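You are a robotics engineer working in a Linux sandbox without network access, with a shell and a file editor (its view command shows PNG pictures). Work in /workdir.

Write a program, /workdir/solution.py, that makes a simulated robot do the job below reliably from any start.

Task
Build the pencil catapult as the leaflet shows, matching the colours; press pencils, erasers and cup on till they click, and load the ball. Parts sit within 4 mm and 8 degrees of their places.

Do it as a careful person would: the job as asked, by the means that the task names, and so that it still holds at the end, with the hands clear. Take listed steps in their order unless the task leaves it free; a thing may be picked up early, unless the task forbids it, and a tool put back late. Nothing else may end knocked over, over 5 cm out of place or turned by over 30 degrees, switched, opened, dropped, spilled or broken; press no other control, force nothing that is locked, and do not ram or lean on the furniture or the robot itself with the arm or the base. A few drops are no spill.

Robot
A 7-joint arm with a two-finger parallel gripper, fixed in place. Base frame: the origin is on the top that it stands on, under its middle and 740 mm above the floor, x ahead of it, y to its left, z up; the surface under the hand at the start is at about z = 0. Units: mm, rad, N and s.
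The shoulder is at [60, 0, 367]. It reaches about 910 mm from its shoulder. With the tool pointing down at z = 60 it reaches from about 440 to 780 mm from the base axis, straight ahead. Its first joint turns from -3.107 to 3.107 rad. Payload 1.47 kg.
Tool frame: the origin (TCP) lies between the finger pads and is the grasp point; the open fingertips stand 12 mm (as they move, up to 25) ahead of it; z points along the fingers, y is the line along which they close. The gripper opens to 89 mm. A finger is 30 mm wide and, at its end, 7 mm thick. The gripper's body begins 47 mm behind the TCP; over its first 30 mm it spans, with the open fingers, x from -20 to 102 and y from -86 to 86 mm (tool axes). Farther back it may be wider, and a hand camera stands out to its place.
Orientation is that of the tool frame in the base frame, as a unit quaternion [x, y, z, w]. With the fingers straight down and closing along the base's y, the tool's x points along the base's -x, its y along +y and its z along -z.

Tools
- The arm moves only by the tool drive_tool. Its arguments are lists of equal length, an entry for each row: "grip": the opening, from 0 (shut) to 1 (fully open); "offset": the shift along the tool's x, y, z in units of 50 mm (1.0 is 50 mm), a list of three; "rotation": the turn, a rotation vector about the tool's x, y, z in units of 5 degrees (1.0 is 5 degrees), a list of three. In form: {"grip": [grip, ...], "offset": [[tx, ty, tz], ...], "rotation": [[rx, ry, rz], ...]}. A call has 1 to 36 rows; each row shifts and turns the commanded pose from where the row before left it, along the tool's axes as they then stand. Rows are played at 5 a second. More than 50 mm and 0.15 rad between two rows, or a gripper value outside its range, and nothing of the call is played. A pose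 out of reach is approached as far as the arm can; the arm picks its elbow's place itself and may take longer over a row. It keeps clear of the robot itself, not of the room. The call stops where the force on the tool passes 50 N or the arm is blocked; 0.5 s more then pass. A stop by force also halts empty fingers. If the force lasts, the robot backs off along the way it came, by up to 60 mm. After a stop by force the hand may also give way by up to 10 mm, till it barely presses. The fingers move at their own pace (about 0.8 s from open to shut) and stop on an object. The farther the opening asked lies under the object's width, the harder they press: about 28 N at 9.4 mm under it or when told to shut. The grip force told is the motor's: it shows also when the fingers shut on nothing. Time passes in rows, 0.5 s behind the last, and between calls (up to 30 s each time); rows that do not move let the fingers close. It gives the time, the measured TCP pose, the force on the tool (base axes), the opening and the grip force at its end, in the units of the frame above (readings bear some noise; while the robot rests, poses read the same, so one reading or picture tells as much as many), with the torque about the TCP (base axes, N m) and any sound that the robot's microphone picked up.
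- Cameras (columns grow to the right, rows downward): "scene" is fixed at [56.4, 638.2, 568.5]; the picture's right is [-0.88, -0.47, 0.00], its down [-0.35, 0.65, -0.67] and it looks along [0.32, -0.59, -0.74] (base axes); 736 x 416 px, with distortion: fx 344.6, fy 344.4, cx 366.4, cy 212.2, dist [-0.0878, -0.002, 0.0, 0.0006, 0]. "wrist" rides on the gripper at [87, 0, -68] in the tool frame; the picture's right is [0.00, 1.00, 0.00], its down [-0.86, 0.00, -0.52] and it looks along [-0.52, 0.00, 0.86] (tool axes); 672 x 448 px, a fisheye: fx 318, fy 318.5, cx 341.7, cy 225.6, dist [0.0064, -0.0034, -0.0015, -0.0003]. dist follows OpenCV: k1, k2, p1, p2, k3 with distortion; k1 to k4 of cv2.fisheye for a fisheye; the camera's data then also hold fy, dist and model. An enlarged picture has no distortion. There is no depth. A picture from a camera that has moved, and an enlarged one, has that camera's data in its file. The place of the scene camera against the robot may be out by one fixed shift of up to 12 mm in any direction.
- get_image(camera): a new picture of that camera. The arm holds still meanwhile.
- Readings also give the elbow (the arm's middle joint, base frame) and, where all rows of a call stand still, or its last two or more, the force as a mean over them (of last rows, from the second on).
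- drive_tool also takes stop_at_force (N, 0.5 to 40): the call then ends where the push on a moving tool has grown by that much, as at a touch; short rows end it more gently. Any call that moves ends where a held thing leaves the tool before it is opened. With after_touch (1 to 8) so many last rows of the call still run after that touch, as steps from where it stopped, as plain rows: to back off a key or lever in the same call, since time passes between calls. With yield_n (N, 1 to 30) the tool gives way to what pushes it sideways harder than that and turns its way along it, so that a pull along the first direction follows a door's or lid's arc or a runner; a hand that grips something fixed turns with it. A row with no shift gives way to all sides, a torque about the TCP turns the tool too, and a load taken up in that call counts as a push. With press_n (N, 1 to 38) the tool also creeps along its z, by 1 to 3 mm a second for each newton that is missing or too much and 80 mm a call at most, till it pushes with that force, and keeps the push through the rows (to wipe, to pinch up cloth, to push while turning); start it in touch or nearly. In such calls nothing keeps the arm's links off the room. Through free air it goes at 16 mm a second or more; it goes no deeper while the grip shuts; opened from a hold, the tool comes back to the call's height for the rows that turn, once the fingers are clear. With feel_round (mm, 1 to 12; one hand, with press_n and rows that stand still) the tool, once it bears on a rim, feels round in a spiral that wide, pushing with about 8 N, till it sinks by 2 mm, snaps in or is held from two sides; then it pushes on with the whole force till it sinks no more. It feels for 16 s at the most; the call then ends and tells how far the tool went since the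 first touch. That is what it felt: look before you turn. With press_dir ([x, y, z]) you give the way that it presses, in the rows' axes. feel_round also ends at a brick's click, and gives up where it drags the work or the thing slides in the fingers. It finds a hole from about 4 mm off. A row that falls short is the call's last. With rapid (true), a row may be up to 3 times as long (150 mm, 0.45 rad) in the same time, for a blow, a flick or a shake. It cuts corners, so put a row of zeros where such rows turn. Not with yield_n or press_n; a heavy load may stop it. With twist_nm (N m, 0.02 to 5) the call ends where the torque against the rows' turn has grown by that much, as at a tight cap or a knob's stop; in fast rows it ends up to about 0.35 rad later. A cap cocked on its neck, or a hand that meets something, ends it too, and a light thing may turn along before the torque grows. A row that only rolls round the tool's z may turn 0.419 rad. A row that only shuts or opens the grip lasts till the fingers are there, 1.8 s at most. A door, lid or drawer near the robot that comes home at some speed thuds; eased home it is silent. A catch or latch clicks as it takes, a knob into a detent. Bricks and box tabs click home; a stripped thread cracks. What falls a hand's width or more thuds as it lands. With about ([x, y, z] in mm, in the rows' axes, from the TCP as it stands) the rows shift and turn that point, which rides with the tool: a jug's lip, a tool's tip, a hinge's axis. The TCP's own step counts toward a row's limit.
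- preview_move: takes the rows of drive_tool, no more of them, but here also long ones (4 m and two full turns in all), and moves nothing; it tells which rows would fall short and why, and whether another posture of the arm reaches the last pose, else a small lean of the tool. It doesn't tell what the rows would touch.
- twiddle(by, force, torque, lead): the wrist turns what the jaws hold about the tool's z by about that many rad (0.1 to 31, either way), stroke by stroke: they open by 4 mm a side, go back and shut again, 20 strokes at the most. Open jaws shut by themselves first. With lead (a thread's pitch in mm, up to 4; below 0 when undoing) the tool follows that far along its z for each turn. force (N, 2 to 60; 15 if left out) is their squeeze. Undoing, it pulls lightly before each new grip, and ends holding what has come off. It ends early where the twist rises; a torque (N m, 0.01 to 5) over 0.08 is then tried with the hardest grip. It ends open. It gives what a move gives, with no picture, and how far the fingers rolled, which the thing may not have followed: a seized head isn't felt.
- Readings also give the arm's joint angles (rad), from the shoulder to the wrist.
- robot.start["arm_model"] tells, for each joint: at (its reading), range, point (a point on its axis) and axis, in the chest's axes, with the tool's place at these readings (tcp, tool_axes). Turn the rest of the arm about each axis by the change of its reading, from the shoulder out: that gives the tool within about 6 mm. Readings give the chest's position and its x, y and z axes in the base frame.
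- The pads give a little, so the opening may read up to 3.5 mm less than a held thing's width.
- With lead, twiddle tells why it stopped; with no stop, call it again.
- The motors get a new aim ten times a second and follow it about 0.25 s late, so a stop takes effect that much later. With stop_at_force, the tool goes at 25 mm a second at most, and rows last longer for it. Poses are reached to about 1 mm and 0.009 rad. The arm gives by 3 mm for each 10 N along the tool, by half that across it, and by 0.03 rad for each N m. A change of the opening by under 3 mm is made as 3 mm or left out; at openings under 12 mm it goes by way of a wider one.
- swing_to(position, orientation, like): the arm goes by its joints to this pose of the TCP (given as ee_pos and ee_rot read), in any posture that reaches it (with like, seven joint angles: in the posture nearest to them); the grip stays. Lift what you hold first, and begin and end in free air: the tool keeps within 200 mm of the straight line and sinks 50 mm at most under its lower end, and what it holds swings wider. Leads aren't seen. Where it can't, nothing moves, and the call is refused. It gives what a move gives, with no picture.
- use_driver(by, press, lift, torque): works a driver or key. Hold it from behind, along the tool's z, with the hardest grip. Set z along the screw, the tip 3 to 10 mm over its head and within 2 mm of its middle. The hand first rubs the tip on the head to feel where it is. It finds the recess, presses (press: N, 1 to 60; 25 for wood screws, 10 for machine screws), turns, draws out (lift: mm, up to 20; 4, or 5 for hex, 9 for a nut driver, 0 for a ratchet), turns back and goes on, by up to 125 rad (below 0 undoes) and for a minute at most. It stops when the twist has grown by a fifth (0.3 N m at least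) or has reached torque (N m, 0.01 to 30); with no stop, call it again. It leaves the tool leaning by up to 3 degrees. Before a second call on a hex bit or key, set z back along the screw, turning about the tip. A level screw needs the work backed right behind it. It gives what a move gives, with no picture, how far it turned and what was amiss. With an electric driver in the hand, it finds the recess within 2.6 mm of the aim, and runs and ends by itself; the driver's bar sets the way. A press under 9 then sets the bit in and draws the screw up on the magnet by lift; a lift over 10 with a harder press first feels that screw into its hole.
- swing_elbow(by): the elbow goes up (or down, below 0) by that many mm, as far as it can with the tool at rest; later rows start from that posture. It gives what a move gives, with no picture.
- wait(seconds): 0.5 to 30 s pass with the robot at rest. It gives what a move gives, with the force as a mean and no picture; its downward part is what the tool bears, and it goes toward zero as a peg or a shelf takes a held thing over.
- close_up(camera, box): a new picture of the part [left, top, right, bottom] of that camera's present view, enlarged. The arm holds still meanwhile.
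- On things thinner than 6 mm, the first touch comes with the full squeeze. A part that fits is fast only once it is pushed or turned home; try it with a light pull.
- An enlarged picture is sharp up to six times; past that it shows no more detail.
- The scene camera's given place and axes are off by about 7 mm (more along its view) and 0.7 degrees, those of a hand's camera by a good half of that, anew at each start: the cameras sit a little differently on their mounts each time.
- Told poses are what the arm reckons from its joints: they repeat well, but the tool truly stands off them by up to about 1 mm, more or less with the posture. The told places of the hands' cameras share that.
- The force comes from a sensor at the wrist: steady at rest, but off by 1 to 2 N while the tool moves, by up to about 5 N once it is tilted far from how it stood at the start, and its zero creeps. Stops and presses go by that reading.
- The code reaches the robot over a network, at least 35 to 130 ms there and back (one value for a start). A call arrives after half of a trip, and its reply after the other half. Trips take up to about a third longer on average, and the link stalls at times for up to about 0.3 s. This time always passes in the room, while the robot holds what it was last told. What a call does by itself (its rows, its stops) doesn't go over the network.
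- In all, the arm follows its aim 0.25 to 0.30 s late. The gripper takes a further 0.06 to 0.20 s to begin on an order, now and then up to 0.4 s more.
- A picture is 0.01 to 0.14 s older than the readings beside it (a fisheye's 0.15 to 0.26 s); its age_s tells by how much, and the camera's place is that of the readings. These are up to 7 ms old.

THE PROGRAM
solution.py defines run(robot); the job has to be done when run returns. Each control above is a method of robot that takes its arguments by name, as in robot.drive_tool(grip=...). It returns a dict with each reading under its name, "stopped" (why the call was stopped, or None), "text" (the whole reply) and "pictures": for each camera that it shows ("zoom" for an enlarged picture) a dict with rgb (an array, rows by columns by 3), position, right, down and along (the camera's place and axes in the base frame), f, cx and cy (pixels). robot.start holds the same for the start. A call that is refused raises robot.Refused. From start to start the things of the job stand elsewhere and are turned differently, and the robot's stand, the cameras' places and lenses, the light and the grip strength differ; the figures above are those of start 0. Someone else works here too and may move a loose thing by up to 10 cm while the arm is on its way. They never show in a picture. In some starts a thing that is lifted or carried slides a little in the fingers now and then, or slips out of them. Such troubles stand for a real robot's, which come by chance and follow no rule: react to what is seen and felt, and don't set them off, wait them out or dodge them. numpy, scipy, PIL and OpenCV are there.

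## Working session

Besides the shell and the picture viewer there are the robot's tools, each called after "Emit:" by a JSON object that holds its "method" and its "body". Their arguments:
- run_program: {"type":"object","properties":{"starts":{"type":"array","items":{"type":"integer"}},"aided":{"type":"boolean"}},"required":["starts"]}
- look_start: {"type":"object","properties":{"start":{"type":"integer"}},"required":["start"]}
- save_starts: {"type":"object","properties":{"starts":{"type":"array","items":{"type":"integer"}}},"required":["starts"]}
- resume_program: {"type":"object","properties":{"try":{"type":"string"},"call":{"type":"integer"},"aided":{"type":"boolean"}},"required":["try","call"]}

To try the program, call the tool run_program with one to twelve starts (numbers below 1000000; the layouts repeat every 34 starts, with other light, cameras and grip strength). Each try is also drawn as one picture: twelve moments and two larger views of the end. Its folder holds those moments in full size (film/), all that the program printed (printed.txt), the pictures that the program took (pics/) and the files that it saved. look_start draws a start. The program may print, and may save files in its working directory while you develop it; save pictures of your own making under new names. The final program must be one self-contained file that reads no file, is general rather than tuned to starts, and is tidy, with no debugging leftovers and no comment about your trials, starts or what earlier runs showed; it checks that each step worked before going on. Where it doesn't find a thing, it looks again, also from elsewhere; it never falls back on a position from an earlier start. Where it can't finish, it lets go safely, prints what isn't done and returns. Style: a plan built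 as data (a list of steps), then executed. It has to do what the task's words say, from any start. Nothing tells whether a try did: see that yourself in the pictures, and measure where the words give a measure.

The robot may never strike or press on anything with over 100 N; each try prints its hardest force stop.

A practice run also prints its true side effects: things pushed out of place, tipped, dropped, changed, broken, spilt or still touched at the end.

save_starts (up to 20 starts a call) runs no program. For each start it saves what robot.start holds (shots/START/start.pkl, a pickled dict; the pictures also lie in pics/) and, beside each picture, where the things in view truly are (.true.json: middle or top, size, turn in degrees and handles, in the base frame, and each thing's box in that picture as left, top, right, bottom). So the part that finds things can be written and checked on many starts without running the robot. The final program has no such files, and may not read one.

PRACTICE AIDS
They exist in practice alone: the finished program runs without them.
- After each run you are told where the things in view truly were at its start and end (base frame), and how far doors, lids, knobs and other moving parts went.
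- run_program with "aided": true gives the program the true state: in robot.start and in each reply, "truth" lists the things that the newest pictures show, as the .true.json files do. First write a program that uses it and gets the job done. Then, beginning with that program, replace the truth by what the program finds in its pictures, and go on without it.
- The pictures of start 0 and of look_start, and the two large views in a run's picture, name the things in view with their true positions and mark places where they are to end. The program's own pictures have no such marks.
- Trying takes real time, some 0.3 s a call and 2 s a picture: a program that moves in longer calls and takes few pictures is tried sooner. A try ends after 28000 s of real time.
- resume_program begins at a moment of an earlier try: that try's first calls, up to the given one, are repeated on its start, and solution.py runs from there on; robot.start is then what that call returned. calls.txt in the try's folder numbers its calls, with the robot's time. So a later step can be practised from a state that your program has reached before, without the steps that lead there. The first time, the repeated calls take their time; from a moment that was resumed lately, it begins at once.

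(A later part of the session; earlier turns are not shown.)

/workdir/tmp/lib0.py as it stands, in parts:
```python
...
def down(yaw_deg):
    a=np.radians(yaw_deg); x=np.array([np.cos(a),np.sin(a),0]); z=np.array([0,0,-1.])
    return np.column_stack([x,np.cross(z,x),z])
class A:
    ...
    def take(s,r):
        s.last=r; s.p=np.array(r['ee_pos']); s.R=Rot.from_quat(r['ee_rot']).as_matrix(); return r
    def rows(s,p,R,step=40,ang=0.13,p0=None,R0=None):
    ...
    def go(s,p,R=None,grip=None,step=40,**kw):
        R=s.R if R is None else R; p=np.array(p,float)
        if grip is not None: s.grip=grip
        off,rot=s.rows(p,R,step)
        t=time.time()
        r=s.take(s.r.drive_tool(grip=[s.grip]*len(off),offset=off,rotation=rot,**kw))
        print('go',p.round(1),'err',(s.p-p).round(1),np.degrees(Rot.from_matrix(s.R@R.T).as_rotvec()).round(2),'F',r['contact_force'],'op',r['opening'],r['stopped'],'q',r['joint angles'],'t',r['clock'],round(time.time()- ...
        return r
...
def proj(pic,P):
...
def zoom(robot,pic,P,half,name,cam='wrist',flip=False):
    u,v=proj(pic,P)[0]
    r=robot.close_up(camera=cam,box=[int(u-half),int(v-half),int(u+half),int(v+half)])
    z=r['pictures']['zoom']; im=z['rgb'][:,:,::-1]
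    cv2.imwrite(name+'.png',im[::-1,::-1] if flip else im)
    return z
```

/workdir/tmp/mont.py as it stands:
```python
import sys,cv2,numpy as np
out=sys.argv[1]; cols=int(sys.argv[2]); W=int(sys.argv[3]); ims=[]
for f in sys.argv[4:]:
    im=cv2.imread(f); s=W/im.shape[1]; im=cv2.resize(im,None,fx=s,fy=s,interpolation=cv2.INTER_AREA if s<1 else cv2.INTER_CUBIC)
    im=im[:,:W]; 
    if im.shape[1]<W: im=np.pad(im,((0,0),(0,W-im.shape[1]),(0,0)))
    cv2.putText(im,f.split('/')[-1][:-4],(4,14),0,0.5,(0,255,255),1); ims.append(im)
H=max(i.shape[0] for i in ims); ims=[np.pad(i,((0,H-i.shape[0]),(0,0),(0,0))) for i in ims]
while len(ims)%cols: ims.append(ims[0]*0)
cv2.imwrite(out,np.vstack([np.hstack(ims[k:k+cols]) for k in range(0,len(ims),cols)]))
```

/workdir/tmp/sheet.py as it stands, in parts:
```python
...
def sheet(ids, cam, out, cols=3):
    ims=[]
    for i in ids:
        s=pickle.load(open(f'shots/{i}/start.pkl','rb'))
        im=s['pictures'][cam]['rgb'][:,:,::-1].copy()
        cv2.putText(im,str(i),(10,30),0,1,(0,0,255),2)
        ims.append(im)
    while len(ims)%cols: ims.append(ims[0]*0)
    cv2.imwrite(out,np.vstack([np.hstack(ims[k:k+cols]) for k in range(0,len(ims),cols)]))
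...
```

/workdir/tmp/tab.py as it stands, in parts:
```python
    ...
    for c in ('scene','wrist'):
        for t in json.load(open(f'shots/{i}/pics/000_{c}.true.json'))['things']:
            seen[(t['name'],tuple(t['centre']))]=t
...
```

View /workdir/tmp/m.png

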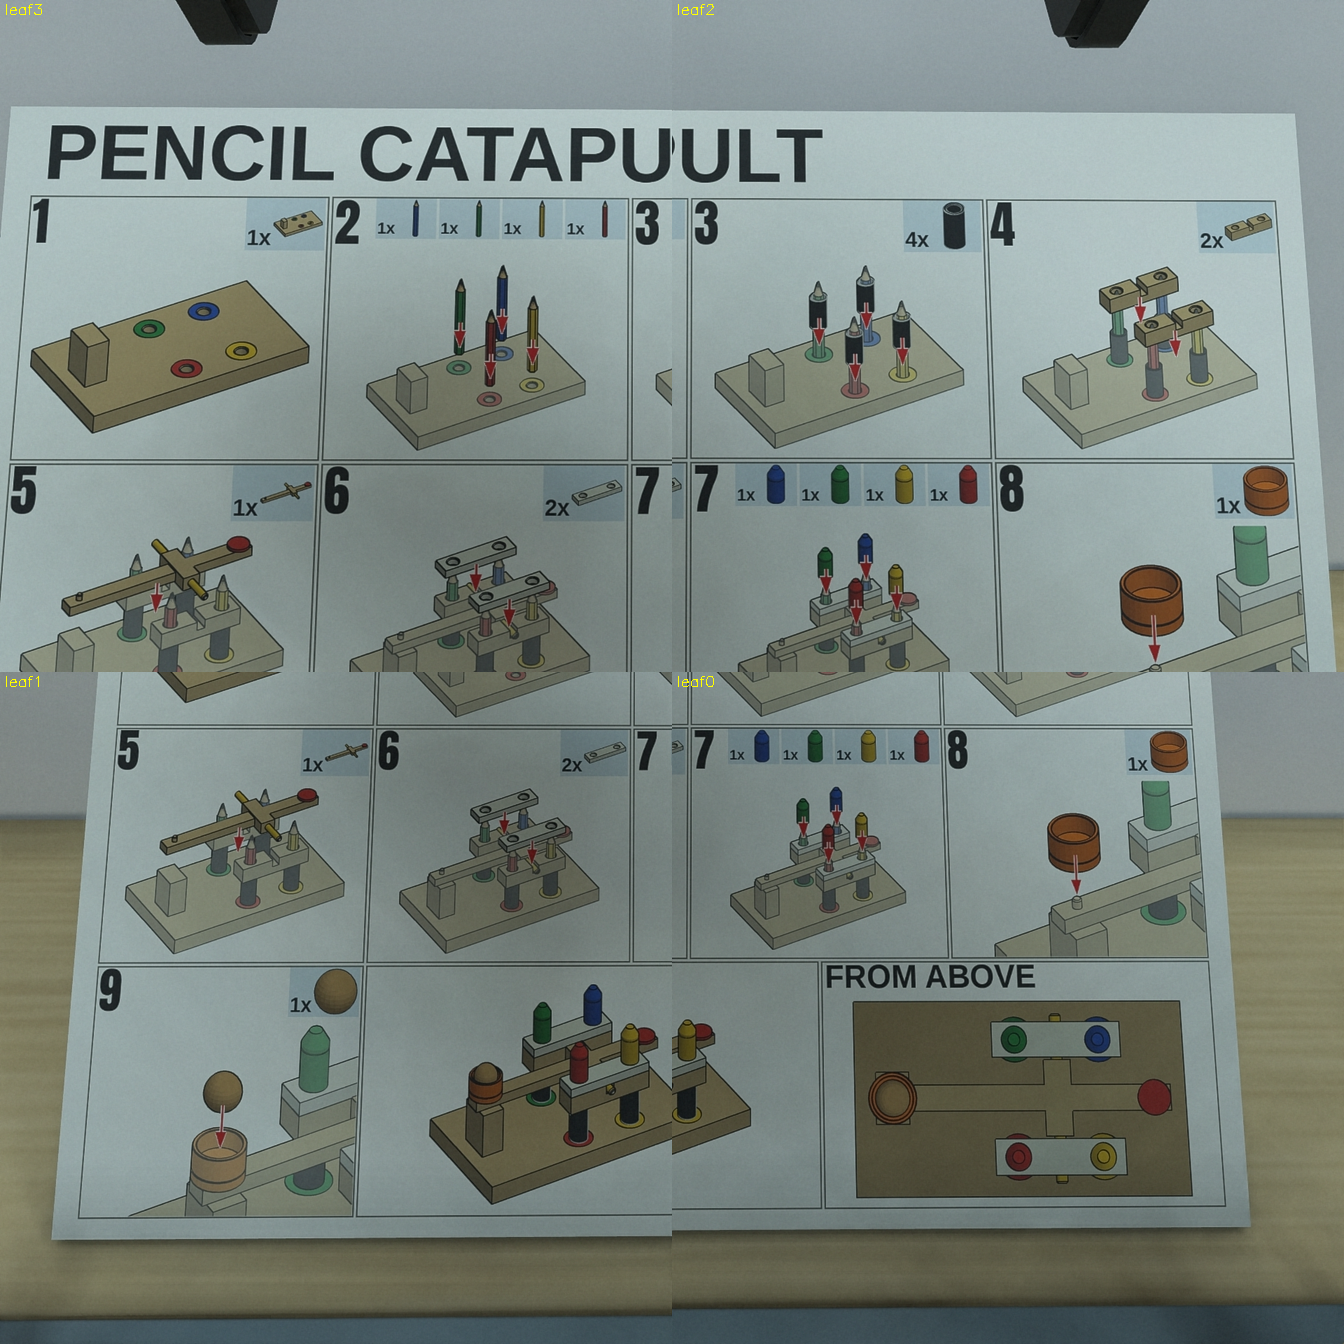

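View /workdir/tmp/m2.png

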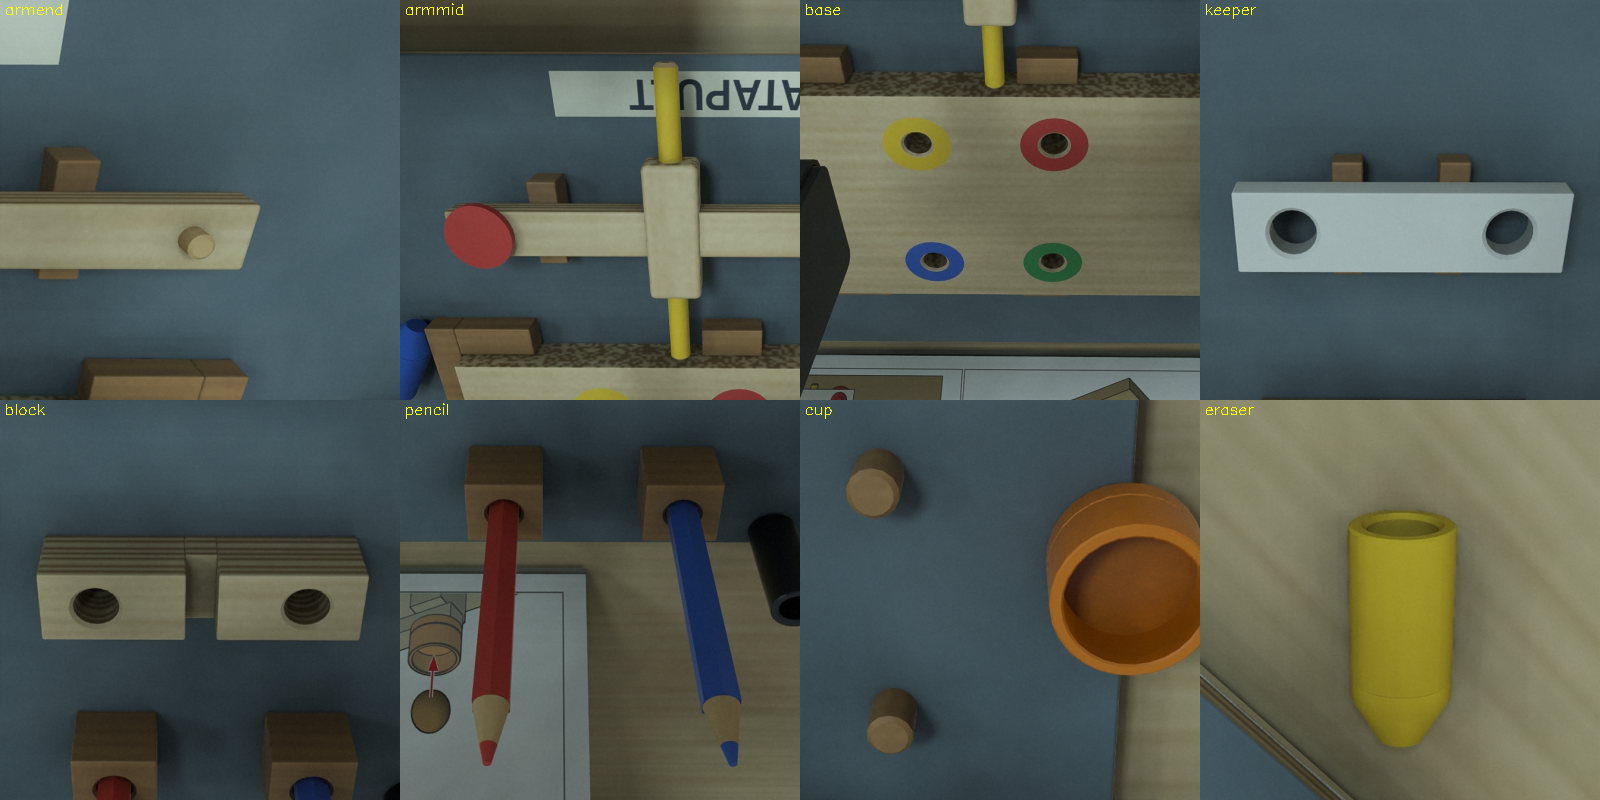

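```bash
cd /workdir; cat tmp/lib0.py > solution.py; cat >> solution.py <<'EOF'
import pickle
def run(robot):
    a=A(robot)
    sc=robot.start['pictures']['scene']
    seen={}
    for box in ([200,0,480,220],[520,60,736,220],[200,260,300,340],[500,280,736,416],[0,0,300,300],[360,180,520,300]):
        r=robot.close_up(camera='scene',box=box)
        for t in r['truth']: seen[(t['name'],tuple(t['centre']))]=t
    for t in seen.values():
        if not any(w in t['name'] for w in ('tube','pencil','eraser','block','keeper')): print(t)
    C=sc['position']; print(C,sc['along'])
    out=[]
    # gripper seen square-on from the scene camera
    P=np.array([330,300,200.])
    d=P+[0,0,100]-C; d/=np.linalg.norm(d)
    z=np.array([0,0,-1.]); z=z-d*(z@d); z/=np.linalg.norm(z)
    for name,x in (('front',-d),('side',np.cross(z,d))):
        R=np.column_stack([x,np.cross(z,x),z])
        Pt=C+d*400+z*100
        r=a.take(robot.swing_to(position=Pt.tolist(),orientation=Rot.from_matrix(R).as_quat().tolist()))
        print(name,r['text'])
        for g in ((1,0.45,0.19,0) if name=='front' else (0.19,)):
            a.go(a.p,grip=g); a.take(robot.wait(seconds=1))
            zz=zoom(robot,sc,a.p-z*100,130,f'{name}{g}',cam='scene')
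            out.append((name,g,a.last['opening'],a.p,a.R,zz))
    pickle.dump(out,open('grip.pkl','wb'))
    a.go([330,240,200],down(180))
    for k in range(8): a.go([330,240,150],down(180))
    for k in range(6): a.go(a.p+[0.3,0,0])
EOF
```

```text
(no output)
```

Emit:
{"method": "run_program", "body": {"starts": [5], "aided": true}}

```text
start 5: the program crashed; ended at 4 s after 10 calls; force stops 0; side effects: none; picture: runs/006_start5/film.png
truly, at the start (base frame, mm): black spacer tube middle [456.0, 524.0, 29.0], turned -172.0 degrees; black spacer tube middle [453.0, -70.0, 29.0], turned 17.0 degrees; black spacer tube middle [392.0, 9.0, 29.0], turned 178.0 degrees; black spacer tube middle [266.0, 559.0, 29.0], turned -157.0 degrees; notched bearing block middle [358.0, 450.0, 20.0], turned -90.0 degrees; white keeper bar middle [283.0, 450.0, 24.0], turned -90.0 degrees; notched bearing block middle [333.0, 38.0, 20.0], turned 104.0 degrees; white keeper bar middle [283.0, 40.0, 24.0], turned -90.0 degrees; throwing arm middle [216.0, 250.0, 30.0], turned -90.0 degrees; cork ball middle [359.0, -92.0, 22.0], turned -58.0 degrees; red jumbo pencil middle [428.0, 425.0, 63.0], turned -90.0 degrees; red cap eraser middle [243.0, -6.0, 19.0], turned 131.0 degrees; yellow jumbo pencil middle [428.0, 65.0, 63.0], turned -90.0 degrees; yellow cap eraser middle [132.0, 505.0, 8.0], turned 46.0 degrees; green jumbo pencil middle [428.0, 5.0, 63.0], turned -90.0 degrees; green cap eraser middle [129.0, 395.0, 8.0], turned 127.0 degrees
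truly, at the end (base frame, mm): black spacer tube middle [456.0, 524.0, 29.0], turned -172.0 degrees; black spacer tube middle [453.0, -70.0, 29.0], turned 17.0 degrees; black spacer tube middle [392.0, 9.0, 29.0], turned 178.0 degrees; black spacer tube middle [266.0, 559.0, 29.0], turned -157.0 degrees; notched bearing block middle [358.0, 450.0, 20.0], turned -90.0 degrees; white keeper bar middle [283.0, 450.0, 24.0], turned -90.0 degrees; notched bearing block middle [333.0, 38.0, 20.0], turned 104.0 degrees; white keeper bar middle [283.0, 40.0, 24.0], turned -90.0 degrees; throwing arm middle [216.0, 250.0, 30.0], turned -90.0 degrees; cork ball middle [359.0, -92.0, 22.0], turned -58.0 degrees; red jumbo pencil middle [428.0, 425.0, 63.0], turned -90.0 degrees; red cap eraser middle [243.0, -6.0, 19.0], turned 131.0 degrees; yellow jumbo pencil middle [428.0, 65.0, 63.0], turned -90.0 degrees; yellow cap eraser middle [132.0, 505.0, 8.0], turned 46.0 degrees; green jumbo pencil middle [428.0, 5.0, 63.0], turned -90.0 degrees; green cap eraser middle [129.0, 395.0, 8.0], turned 127.0 degrees
{'name': 'throwing arm', 'centre': [216.0, 250.0, 30.0], 'size': [199.0, 104.0, 18.0], 'yaw': -90.0, 'tilt': 0, 'foot_top_z': [21.0, 39.0]}
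{'name': 'cork ball', 'centre': [359.0, -92.0, 22.0], 'size': [23.0, 22.0, 22.0], 'yaw': -58.0, 'tilt': 0, 'foot_top_z': [11.0, 33.0]}
[ 61.1 494.9 567.4] [ 0.5501 -0.2563 -0.7948]
front clock: 2.0
ee_pos: [262.1, 348.8, 238.4]
ee_rot: [0.291, 0.897, 0.103, -0.316]
contact_force: [-0.7, -1.5, -0.2]
torque: [0.19, -0.08, -0.16]
opening: 88.8
gripper_force: 0.0
joint angles: [0.667, 0.028, 0.063, 2.361, 0.77, 1.072, -2.276]
elbow: [105.0, 39.9, 658.1]
chest position: [-0.1, -0.0, 367.1]
chest axes: [[1.0, 0.0, 0.0], [0.0, 1.0, 0.0], [0.0, 0.0, 1.0]]
go [262.1 348.8 238.4] err [ 0.1 -0.1  0.1] [ 0.04 -0.01  0.1 ] F [-0.6, -1.7, -0.5] op 88.8 None q [0.665, 0.026, 0.063, 2.361, 0.77, 1.072, -2.278] t 2.8 0.5 []
Traceback (most recent call last):
  File "solution.py", line 73, in run
    zz=zoom(robot,sc,a.p-z*100,130,f'{name}{g}',cam='scene')
  File "solution.py", line 46, in zoom
    r=robot.close_up(camera=cam,box=[int(u-half),int(v-half),int(u+half),int(v+half)])
Refused: -5 is not a number from 0 to 416
```

```bash
cd /workdir; python3 - <<'EOF'
s=open('tmp/lib0.py').read()
s=s.replace("""    r=robot.close_up(camera=cam,box=[int(u-half),int(v-half),int(u+half),int(v+half)])""","""    H,W=pic['rgb'].shape[:2]; u=np.clip(u,half,W-half); v=np.clip(v,half,H-half)
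    r=robot.close_up(camera=cam,box=[int(u-half),int(v-half),int(u+half),int(v+half)])""")
s=s.replace("        print('go'","        log('go'")
s="LOG=open('log.txt','w')\ndef log(*a): print(*a,file=LOG,flush=True)\n"+s
open('tmp/lib0.py','w').write(s)
EOF
cat tmp/lib0.py > solution.py; cat >> solution.py <<'EOF'
import pickle
def run(robot):
    a=A(robot)
    sc=robot.start['pictures']['scene']
    C=sc['position']
    out=[]
    d=np.array([330,300,270.])-C; d/=np.linalg.norm(d)
    z=np.array([0,0,-1.]); z=z-d*(z@d); z/=np.linalg.norm(z)
    for name,x in (('front',-d),('side',np.cross(z,d))):
        R=np.column_stack([x,np.cross(z,x),z])
        Pt=C+d*380+z*100
        r=a.take(robot.swing_to(position=Pt.tolist(),orientation=Rot.from_matrix(R).as_quat().tolist()))
        for g in ((1,0.45,0.19,0) if name=='front' else (0.19,)):
            a.go(a.p,grip=g); a.take(robot.wait(seconds=1))
            zz=zoom(robot,sc,a.p-z*90,130,f'{name}{g}',cam='scene')
            out.append((name,g,a.last['opening'],a.p,a.R,zz))
    out.append(('whole',0,0,a.p,a.R,robot.get_image(camera='scene')['pictures']['scene']))
    pickle.dump(out,open('grip.pkl','wb'))
    a.go([330,240,200],down(180),grip=1)
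    for k in range(8): a.go([330,240,150],down(180))
    for k in range(6): a.go(a.p+[0.3,0,0])
    seen={}
    for p,yaw in (([330,0,250],90),([330,-100,200],90),([330,300,300],180),([330,560,150],200)):
        a.go(p,down(yaw))
        r=robot.get_image(camera='wrist')
        for t in r['truth']: seen[(t['name'],tuple(t['centre']))]=t
    for t in seen.values():
        if not any(w in t['name'] for w in ('tube','pencil','eraser','block','keeper')): log(t)
EOF
```

```text
(no output)
```

Emit:
{"method": "run_program", "body": {"starts": [5], "aided": true}}

```text
start 5: the program ran to its end; ended at 39 s after 41 calls; force stops 0; side effects: none; picture: runs/007_start5/film.png
truly, at the start (base frame, mm): black spacer tube middle [456.0, 524.0, 29.0], turned -172.0 degrees; black spacer tube middle [453.0, -70.0, 29.0], turned 17.0 degrees; black spacer tube middle [392.0, 9.0, 29.0], turned 178.0 degrees; black spacer tube middle [266.0, 559.0, 29.0], turned -157.0 degrees; notched bearing block middle [358.0, 450.0, 20.0], turned -90.0 degrees; white keeper bar middle [283.0, 450.0, 24.0], turned -90.0 degrees; notched bearing block middle [333.0, 38.0, 20.0], turned 104.0 degrees; white keeper bar middle [283.0, 40.0, 24.0], turned -90.0 degrees; throwing arm middle [216.0, 250.0, 30.0], turned -90.0 degrees; cork ball middle [359.0, -92.0, 22.0], turned -58.0 degrees; red jumbo pencil middle [428.0, 425.0, 63.0], turned -90.0 degrees; red cap eraser middle [243.0, -6.0, 19.0], turned 131.0 degrees; yellow jumbo pencil middle [428.0, 65.0, 63.0], turned -90.0 degrees; yellow cap eraser middle [132.0, 505.0, 8.0], turned 46.0 degrees; green jumbo pencil middle [428.0, 5.0, 63.0], turned -90.0 degrees; green cap eraser middle [129.0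, 395.0, 8.0], turned 127.0 degrees
truly, at the end (base frame, mm): black spacer tube middle [456.0, 524.0, 29.0], turned -172.0 degrees; black spacer tube middle [453.0, -70.0, 29.0], turned 17.0 degrees; black spacer tube middle [392.0, 9.0, 29.0], turned 178.0 degrees; black spacer tube middle [266.0, 559.0, 29.0], turned -157.0 degrees; notched bearing block middle [358.0, 450.0, 20.0], turned -90.0 degrees; white keeper bar middle [283.0, 450.0, 24.0], turned -90.0 degrees; notched bearing block middle [333.0, 38.0, 20.0], turned 104.0 degrees; white keeper bar middle [283.0, 40.0, 24.0], turned -90.0 degrees; throwing arm middle [216.0, 250.0, 30.0], turned -90.0 degrees; cork ball middle [359.0, -92.0, 22.0], turned -58.0 degrees; red jumbo pencil middle [428.0, 425.0, 63.0], turned -90.0 degrees; red cap eraser middle [243.0, -6.0, 19.0], turned 131.0 degrees; yellow jumbo pencil middle [428.0, 65.0, 63.0], turned -90.0 degrees; yellow cap eraser middle [132.0, 505.0, 8.0], turned 46.0 degrees; green jumbo pencil middle [428.0, 5.0, 63.0], turned -90.0 degrees; green cap eraser middle [129.0, 395.0, 8.0], turned 127.0 degrees
```

```bash
cd /workdir; cut -c1-200 runs/007_start5/log.txt; cat > tmp/gv.py <<'EOF'
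import pickle,sys,numpy as np,cv2
src=open('tmp/lib0.py').read().replace("open('log.txt','w')","None"); exec(src)
out=pickle.load(open('runs/007_start5/grip.pkl','rb'))
ims=[]
for name,g,op,p,R,z in out[:5]:
    if g==0.45: continue
    S=2.4
    u,v=np.meshgrid(np.arange(-120,120,1/S),np.arange(-220,50,1/S))
    ax=R[:,1] if name=='front' else R[:,0]
    P=p+u.reshape(-1,1)*ax+v.reshape(-1,1)*R[:,2]
    uv=proj(z,P).reshape(*u.shape,2).astype(np.float32)
    im=cv2.remap(z['rgb'][:,:,::-1].copy(),uv[...,0],uv[...,1],cv2.INTER_CUBIC)
    im=(255*(im/255.)**0.6).astype(np.uint8)
    for k in range(-120,121,20):
        cv2.line(im,(int((k+120)*S),0),(int((k+120)*S),im.shape[0]),(0,0,255) if k==0 else (0,200,200),1); cv2.putText(im,str(k),(int((k+120)*S),12),0,0.4,(0,0,255),1)
    for k in range(-220,51,20):
        cv2.line(im,(0,int((k+220)*S)),(im.shape[1],int((k+220)*S)),(0,0,255) if k==0 else (0,200,200),1); cv2.putText(im,str(k),(0,int((k+220)*S)),0,0.4,(0,0,255),1)
    cv2.putText(im,f'{name} {op}',(200,40),0,0.7,(255,0,0),2)
    ims.append(im)
cv2.imwrite('tmp/m.png',np.vstack([np.hstack(ims[:2]),np.hstack(ims[2:4])]))
EOF
python3 tmp/gv.py
```

```text
go [235.6 367.8 239.5] err [ 0.3  0.  -0.1] [0.07 0.09 0.11] F [-0.8, -1.8, 0.0] op 88.8 None q [0.695, 0.028, 0.094, 2.377, 0.846, 1.065, -2.278] t 2.5 0.5 []
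go [235.9 367.8 239.5] err [ 0.   0.  -0.1] [0. 0. 0.] F [-0.7, -1.7, 0.1] op 40.4 None q [0.695, 0.028, 0.094, 2.377, 0.846, 1.065, -2.278] t 5.3 0.8 []
go [235.9 367.8 239.4] err [ 0.   0.  -0.1] [0. 0. 0.] F [-0.7, -1.7, 0.1] op 16.4 None q [0.695, 0.028, 0.094, 2.377, 0.846, 1.065, -2.278] t 8.2 1.0 []
go [235.9 367.8 239.3] err [0. 0. 0.] [0. 0. 0.] F [-0.6, -1.8, -0.2] op 0.0 None q [0.695, 0.028, 0.094, 2.379, 0.846, 1.063, -2.278] t 11.1 0.9 []
go [235.8 367.8 239.1] err [-0.1  0.  -0.1] [0. 0. 0.] F [-1.4, -1.8, -0.1] op 16.8 None q [0.686, 0.03, 0.103, 2.377, 0.848, 1.066, 2.428] t 19.8 1.1 []
go [330. 240. 200.] err [-21.8  29.3   8.5] [ 9.19  4.83 11.61] F [-0.2, -0.9, -0.4] op 88.8 None q [-0.517, -0.485, 1.25, 2.553, 0.838, 0.929, 3.058] t 23.8 2.3 []
go [330. 240. 150.] err [-20.9  29.   58.1] [ 8.97  4.37 11.72] F [0.1, -0.5, 0.0] op 88.8 None q [-0.515, -0.487, 1.253, 2.555, 0.836, 0.92, 3.06] t 24.6 0.7 []
go [330. 240. 150.] err [-20.9  29.1  58.2] [ 8.97  4.37 11.72] F [0.1, -0.6, 0.0] op 88.8 None q [-0.515, -0.487, 1.253, 2.555, 0.836, 0.92, 3.06] t 25.4 0.7 []
go [330. 240. 150.] err [-20.9  29.1  58.2] [ 8.97  4.37 11.72] F [0.2, -0.7, 0.3] op 88.8 None q [-0.515, -0.487, 1.253, 2.555, 0.836, 0.92, 3.06] t 26.2 0.7 []
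go [330. 240. 150.] err [-20.9  29.1  58.2] [ 8.97  4.37 11.72] F [0.1, -0.4, -0.1] op 88.8 None q [-0.515, -0.487, 1.253, 2.555, 0.836, 0.92, 3.06] t 27.0 0.7 []
go [330. 240. 150.] err [-20.9  29.1  58.2] [ 8.97  4.37 11.72] F [0.1, -0.5, 0.1] op 88.8 None q [-0.515, -0.487, 1.253, 2.555, 0.836, 0.92, 3.06] t 27.8 0.9 []
go [330. 240. 150.] err [-20.9  29.1  58.2] [ 8.97  4.37 11.72] F [0.1, -0.4, -0.1] op 88.8 None q [-0.515, -0.487, 1.253, 2.555, 0.836, 0.92, 3.06] t 28.6 0.6 []
go [330. 240. 150.] err [-20.9  29.1  58.2] [ 8.97  4.37 11.72] F [0.1, -0.3, 0.2] op 88.8 None q [-0.515, -0.487, 1.253, 2.555, 0.836, 0.92, 3.06] t 29.4 0.4 []
go [330. 240. 150.] err [-20.9  29.1  58.2] [ 8.97  4.37 11.72] F [0.1, -0.6, 0.1] op 88.8 None q [-0.515, -0.487, 1.253, 2.555, 0.836, 0.92, 3.06] t 30.2 0.6 []
go [309.4 269.1 208.2] err [-0.3  0.   0. ] [0. 0. 0.] F [0.2, -0.6, -0.1] op 88.8 None q [-0.515, -0.487, 1.253, 2.555, 0.836, 0.92, 3.06] t 31.2 0.7 []
go [309.4 269.1 208.2] err [-0.3  0.   0. ] [0. 0. 0.] F [-0.1, -0.6, -0.1] op 88.8 None q [-0.515, -0.487, 1.253, 2.555, 0.836, 0.92, 3.06] t 32.0 0.5 []
go [309.4 269.1 208.2] err [ 0.6 -0.3 -0.3] [0. 0. 0.] F [0.2, -0.2, -0.3] op 88.8 None q [-0.518, -0.485, 1.255, 2.553, 0.834, 0.918, 3.06] t 32.8 0.8 []
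go [310.3 268.8 207.9] err [-0.3 -0.1 -0.1] [0. 0. 0.] F [0.1, -0.4, 0.0] op 88.8 None q [-0.518, -0.485, 1.255, 2.553, 0.834, 0.918, 3.06] t 33.6 0.4 []
go [310.3 268.7 207.8] err [-0.3  0.   0. ] [0. 0. 0.] F [0.1, -0.4, -0.3] op 88.8 None q [-0.518, -0.485, 1.255, 2.553, 0.834, 0.918, 3.06] t 34.4 0.5 []
go [310.3 268.7 207.8] err [ 0.5 -0.3  0.2] [0. 0. 0.] F [-0.2, -0.5, -0.1] op 88.8 None q [-0.524, -0.482, 1.257, 2.553, 0.833, 0.916, 3.058] t 35.2 0.4 []
go [330.   0. 250.] err [-19.7 267.4 -42.1] [ 10.65  -3.8  100.89] F [-0.5, -0.5, 0.2] op 88.8 None q [-0.518, -0.487, 1.251, 2.557, 0.838, 0.918, 3.063] t 36.0 0.6 []
go [ 330. -100.  200.] err [-19.7 367.5   7.9] [ 10.65  -3.8  100.89] F [-0.6, -0.5, -0.1] op 88.8 None q [-0.518, -0.487, 1.251, 2.557, 0.838, 0.918, 3.063] t 36.9 0.8 []
go [330. 300. 300.] err [-19.7 -32.5 -92.1] [ 8.96  4.25 11.14] F [-0.5, -0.7, 0.0] op 88.8 None q [-0.518, -0.487, 1.251, 2.557, 0.838, 0.918, 3.063] t 37.7 0.6 []
go [330. 560. 150.] err [ -19.  -291.3   57.6] [ 8.08  5.74 -8.81] F [-0.5, -0.6, -0.2] op 88.8 None q [-0.529, -0.49, 1.262, 2.552, 0.841, 0.922, 3.061] t 38.6 0.7 []
{'name': 'throwing arm', 'centre': [216.0, 250.0, 30.0], 'size': [199.0, 104.0, 18.0], 'yaw': -90.0, 'tilt': 0, 'foot_top_z': [21.0, 39.0]}
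{'name': 'cork ball', 'centre': [359.0, -92.0, 22.0], 'size': [23.0, 22.0, 22.0], 'yaw': -58.0, 'tilt': 0, 'foot_top_z': [11.0, 33.0]}
```

View /workdir/tmp/m.png

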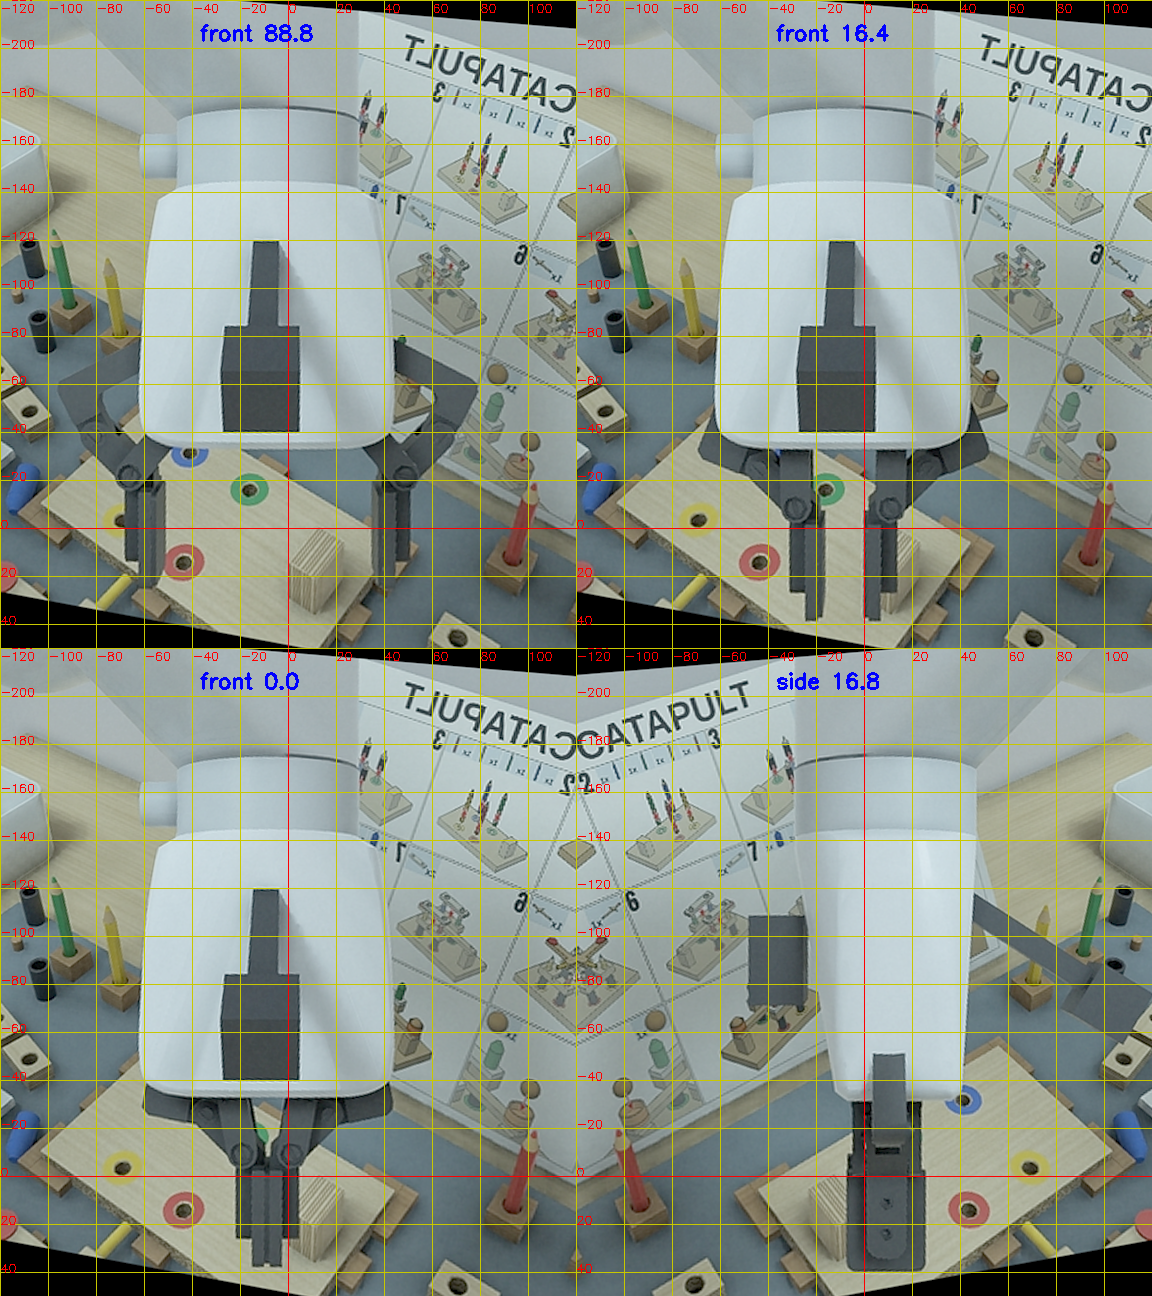

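```bash
cd /workdir
cat > tmp/rect.py <<'EOF'
import pickle,json,numpy as np,cv2
src=open('tmp/lib0.py').read().replace("open('log.txt','w')","None"); exec(src)
def kit(i):
    for c in ('scene','wrist'):
        for t in json.load(open(f'shots/{i}/pics/000_{c}.true.json'))['things']:
            if t['name']=='red jumbo pencil':
                a=np.radians(t['yaw']+90); R=np.array([[np.cos(a),-np.sin(a),0],[np.sin(a),np.cos(a),0],[0,0,1]])
                return R,np.array([*t['centre'][:2],0])-R@[95,180,0]
def rect(pic,R,o,z,S=0.55,X=(-330,420),Y=(-650,560)):
    y,x=np.meshgrid(np.arange(Y[1],Y[0],-1/S),np.arange(X[1],X[0],-1/S))
    P=np.c_[x.ravel(),y.ravel(),np.full(x.size,z)]@R.T+o
    uv=proj(pic,P).reshape(*x.shape,2).astype(np.float32)
    uv[(((P-pic['position'])@pic['along'])<0.4*np.linalg.norm(P-pic['position'],axis=1)).reshape(x.shape)]=-9
    return cv2.remap(pic['rgb'][:,:,::-1].copy(),uv[...,0],uv[...,1],cv2.INTER_LINEAR)
if __name__=='__main__':
    ims=[]
    for i in (1,15,11,19,16,14):
        s=pickle.load(open(f'shots/{i}/start.pkl','rb')); R,o=kit(i)
        im=rect(s['pictures']['scene'],R,o,0)
        for k in range(-600,600,100):
            cv2.line(im,(int((560-k)*.55),0),(int((560-k)*.55),999),(0,255,255),1); cv2.line(im,(0,int((420-k)*.55)),(999,int((420-k)*.55)),(0,255,255),1)
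        cv2.putText(im,str(i),(10,30),0,1,(0,0,255),2); ims.append(im)
    cv2.imwrite('tmp/m.png',np.vstack([np.hstack(ims[k:k+2]) for k in (0,2,4)]))
EOF
python3 tmp/rect.py
```

```text
(no output)
```

View /workdir/tmp/m.png

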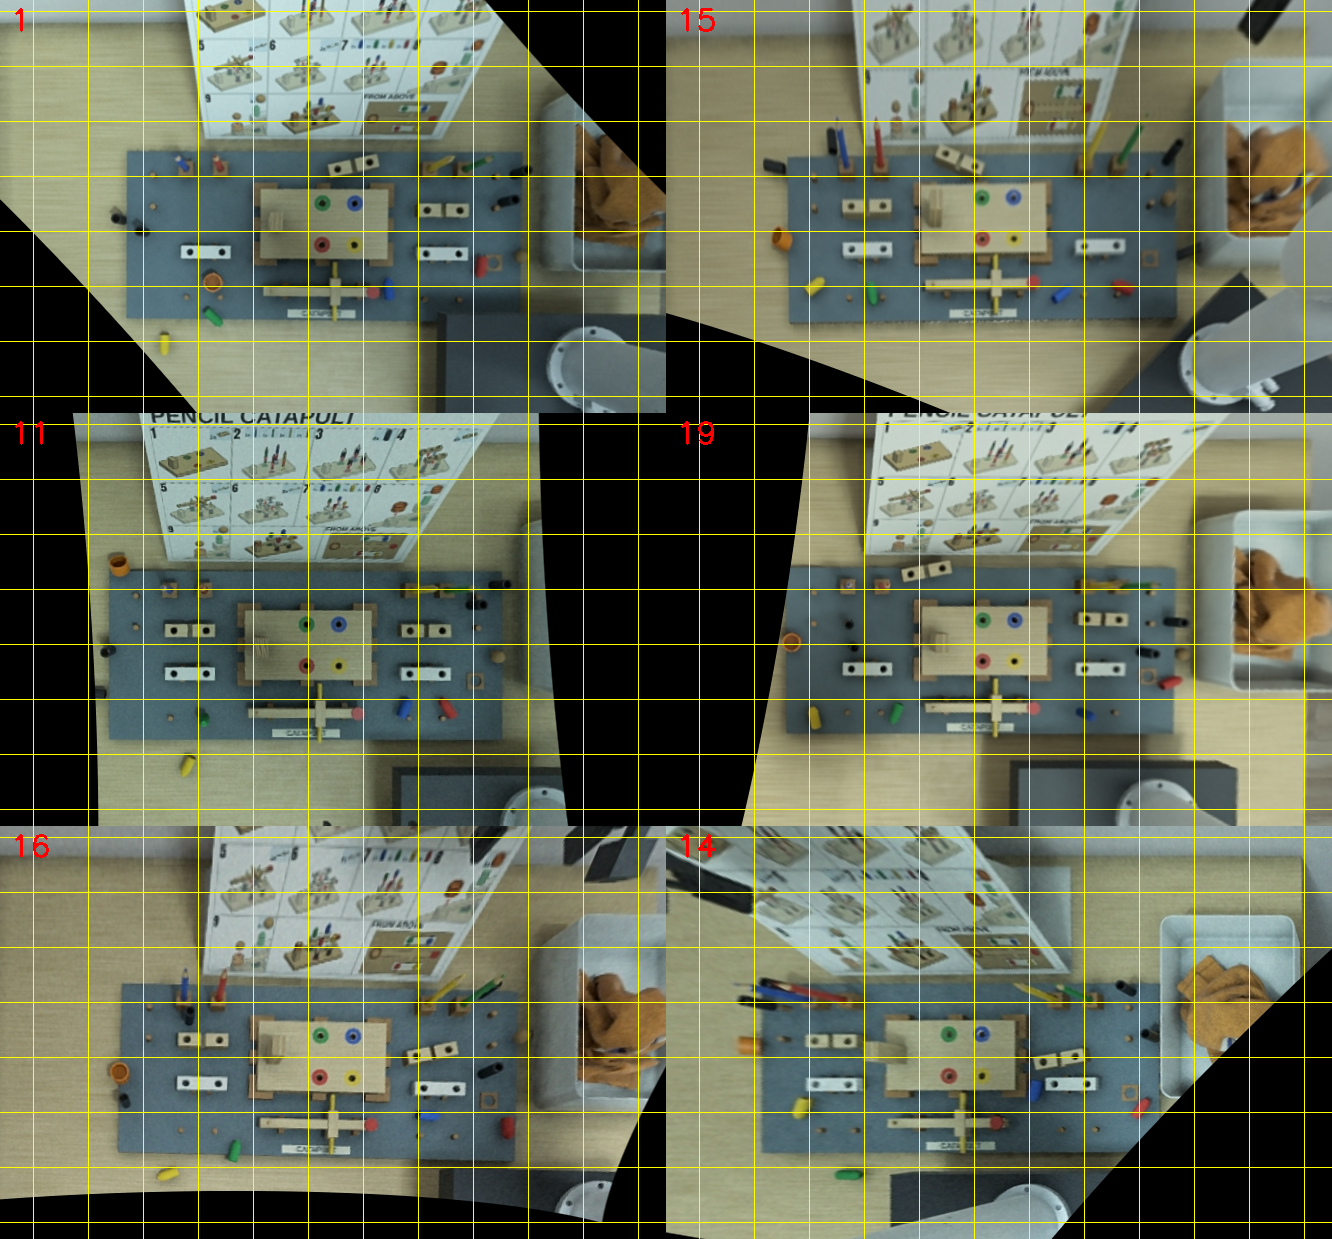

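```bash
cd /workdir; cat tmp/lib0.py > solution.py; cat >> solution.py <<'EOF'
import pickle
def run(robot):
    a=A(robot); out=[]
    cp,cR=a.p.copy(),a.R.copy()
    def go(p,R,pic=True,tag=''):
        nonlocal cp,cR
        p=np.array(p,float)
        off,rot=a.rows(p,R,40,0.13,cp,cR); off+=[[0,0,0]]*2; rot+=[[0,0,0]]*2
        r=a.take(robot.drive_tool(grip=[1]*len(off),offset=off,rotation=rot)); cp,cR=p,R
        log(tag,p.round(1),(a.p-p).round(1),np.degrees(Rot.from_matrix(a.R@R.T).as_rotvec()).round(2),r['joint angles'])
        if pic:
            t=time.time(); g=robot.get_image(camera='wrist'); out.append((tag,a.p,a.R,p,R,g['pictures']['wrist'])); log(time.time()-t,[k for k in g if k!='pictures'] if len(out)==1 else '')
    tilt=lambda yaw,t: down(yaw)@Rot.from_rotvec([0,np.radians(t),0]).as_matrix()
    T=np.array([333,195,31.])
    def look(T,R,d):
        along=R@[-0.517,0,0.856]; return T-along*d-R@[87,0,-68]
    for yaw,t,d in ((180,0,290),(180,30,230),(135,10,260),(90,0,290),(90,30,230),(45,20,260),(0,30,260),(100,25,330),(190,25,330)):
        R=tilt(yaw,t); go(look(T,R,d),R,tag='cal')
    for T,yaw,t,d in (([333,500,11],170,25,300),([333,500,11],100,10,330),([333,-20,11],100,25,330),([333,-20,11],150,10,330),([230,250,11],150,30,300),([530,220,100],170,-10,400),([330,-200,50],110,-10,450),([100,100,50],100,35,450)):
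        R=tilt(yaw,t); go(look(np.array(T,float),R,d),R,tag='sur')
    go([330,195,200],down(170),False)
    go([330,195,110],down(170),tag='step')
    for k in range(8): go(cp+[0.25,0,0],cR,tag='step')
    for k in range(5): go(cp+[0,-0.25,0],cR,tag='step')
    pickle.dump((robot.start,out),open('cal.pkl','wb'))
EOF
```

```text
(no output)
```

Emit:
{"method": "run_program", "body": {"starts": [5]}}

```text
start 5: the program ran to its end; ended at 67 s after 63 calls; force stops 0; side effects: none; picture: runs/008_start5/film.png
truly, at the start (base frame, mm): black spacer tube middle [456.0, 524.0, 29.0], turned -172.0 degrees; black spacer tube middle [453.0, -70.0, 29.0], turned 17.0 degrees; black spacer tube middle [392.0, 9.0, 29.0], turned 178.0 degrees; black spacer tube middle [266.0, 559.0, 29.0], turned -157.0 degrees; notched bearing block middle [358.0, 450.0, 20.0], turned -90.0 degrees; white keeper bar middle [283.0, 450.0, 24.0], turned -90.0 degrees; notched bearing block middle [333.0, 38.0, 20.0], turned 104.0 degrees; white keeper bar middle [283.0, 40.0, 24.0], turned -90.0 degrees; throwing arm middle [216.0, 250.0, 30.0], turned -90.0 degrees; cork ball middle [359.0, -92.0, 22.0], turned -58.0 degrees; red jumbo pencil middle [428.0, 425.0, 63.0], turned -90.0 degrees; red cap eraser middle [243.0, -6.0, 19.0], turned 131.0 degrees; yellow jumbo pencil middle [428.0, 65.0, 63.0], turned -90.0 degrees; yellow cap eraser middle [132.0, 505.0, 8.0], turned 46.0 degrees; green jumbo pencil middle [428.0, 5.0, 63.0], turned -90.0 degrees; green cap eraser middle [129.0, 395.0, 8.0], turned 127.0 degrees
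truly, at the end (base frame, mm): black spacer tube middle [456.0, 524.0, 29.0], turned -172.0 degrees; black spacer tube middle [453.0, -70.0, 29.0], turned 17.0 degrees; black spacer tube middle [392.0, 9.0, 29.0], turned 178.0 degrees; black spacer tube middle [266.0, 559.0, 29.0], turned -157.0 degrees; notched bearing block middle [358.0, 450.0, 20.0], turned -90.0 degrees; white keeper bar middle [283.0, 450.0, 24.0], turned -90.0 degrees; notched bearing block middle [333.0, 38.0, 20.0], turned 104.0 degrees; white keeper bar middle [283.0, 40.0, 24.0], turned -90.0 degrees; throwing arm middle [216.0, 250.0, 30.0], turned -90.0 degrees; cork ball middle [359.0, -92.0, 22.0], turned -58.0 degrees; red jumbo pencil middle [428.0, 425.0, 63.0], turned -90.0 degrees; red cap eraser middle [243.0, -6.0, 19.0], turned 131.0 degrees; yellow jumbo pencil middle [428.0, 65.0, 63.0], turned -90.0 degrees; yellow cap eraser middle [132.0, 505.0, 8.0], turned 46.0 degrees; green jumbo pencil middle [428.0, 5.0, 63.0], turned -90.0 degrees; green cap eraser middle [129.0, 395.0, 8.0], turned 127.0 degrees
```

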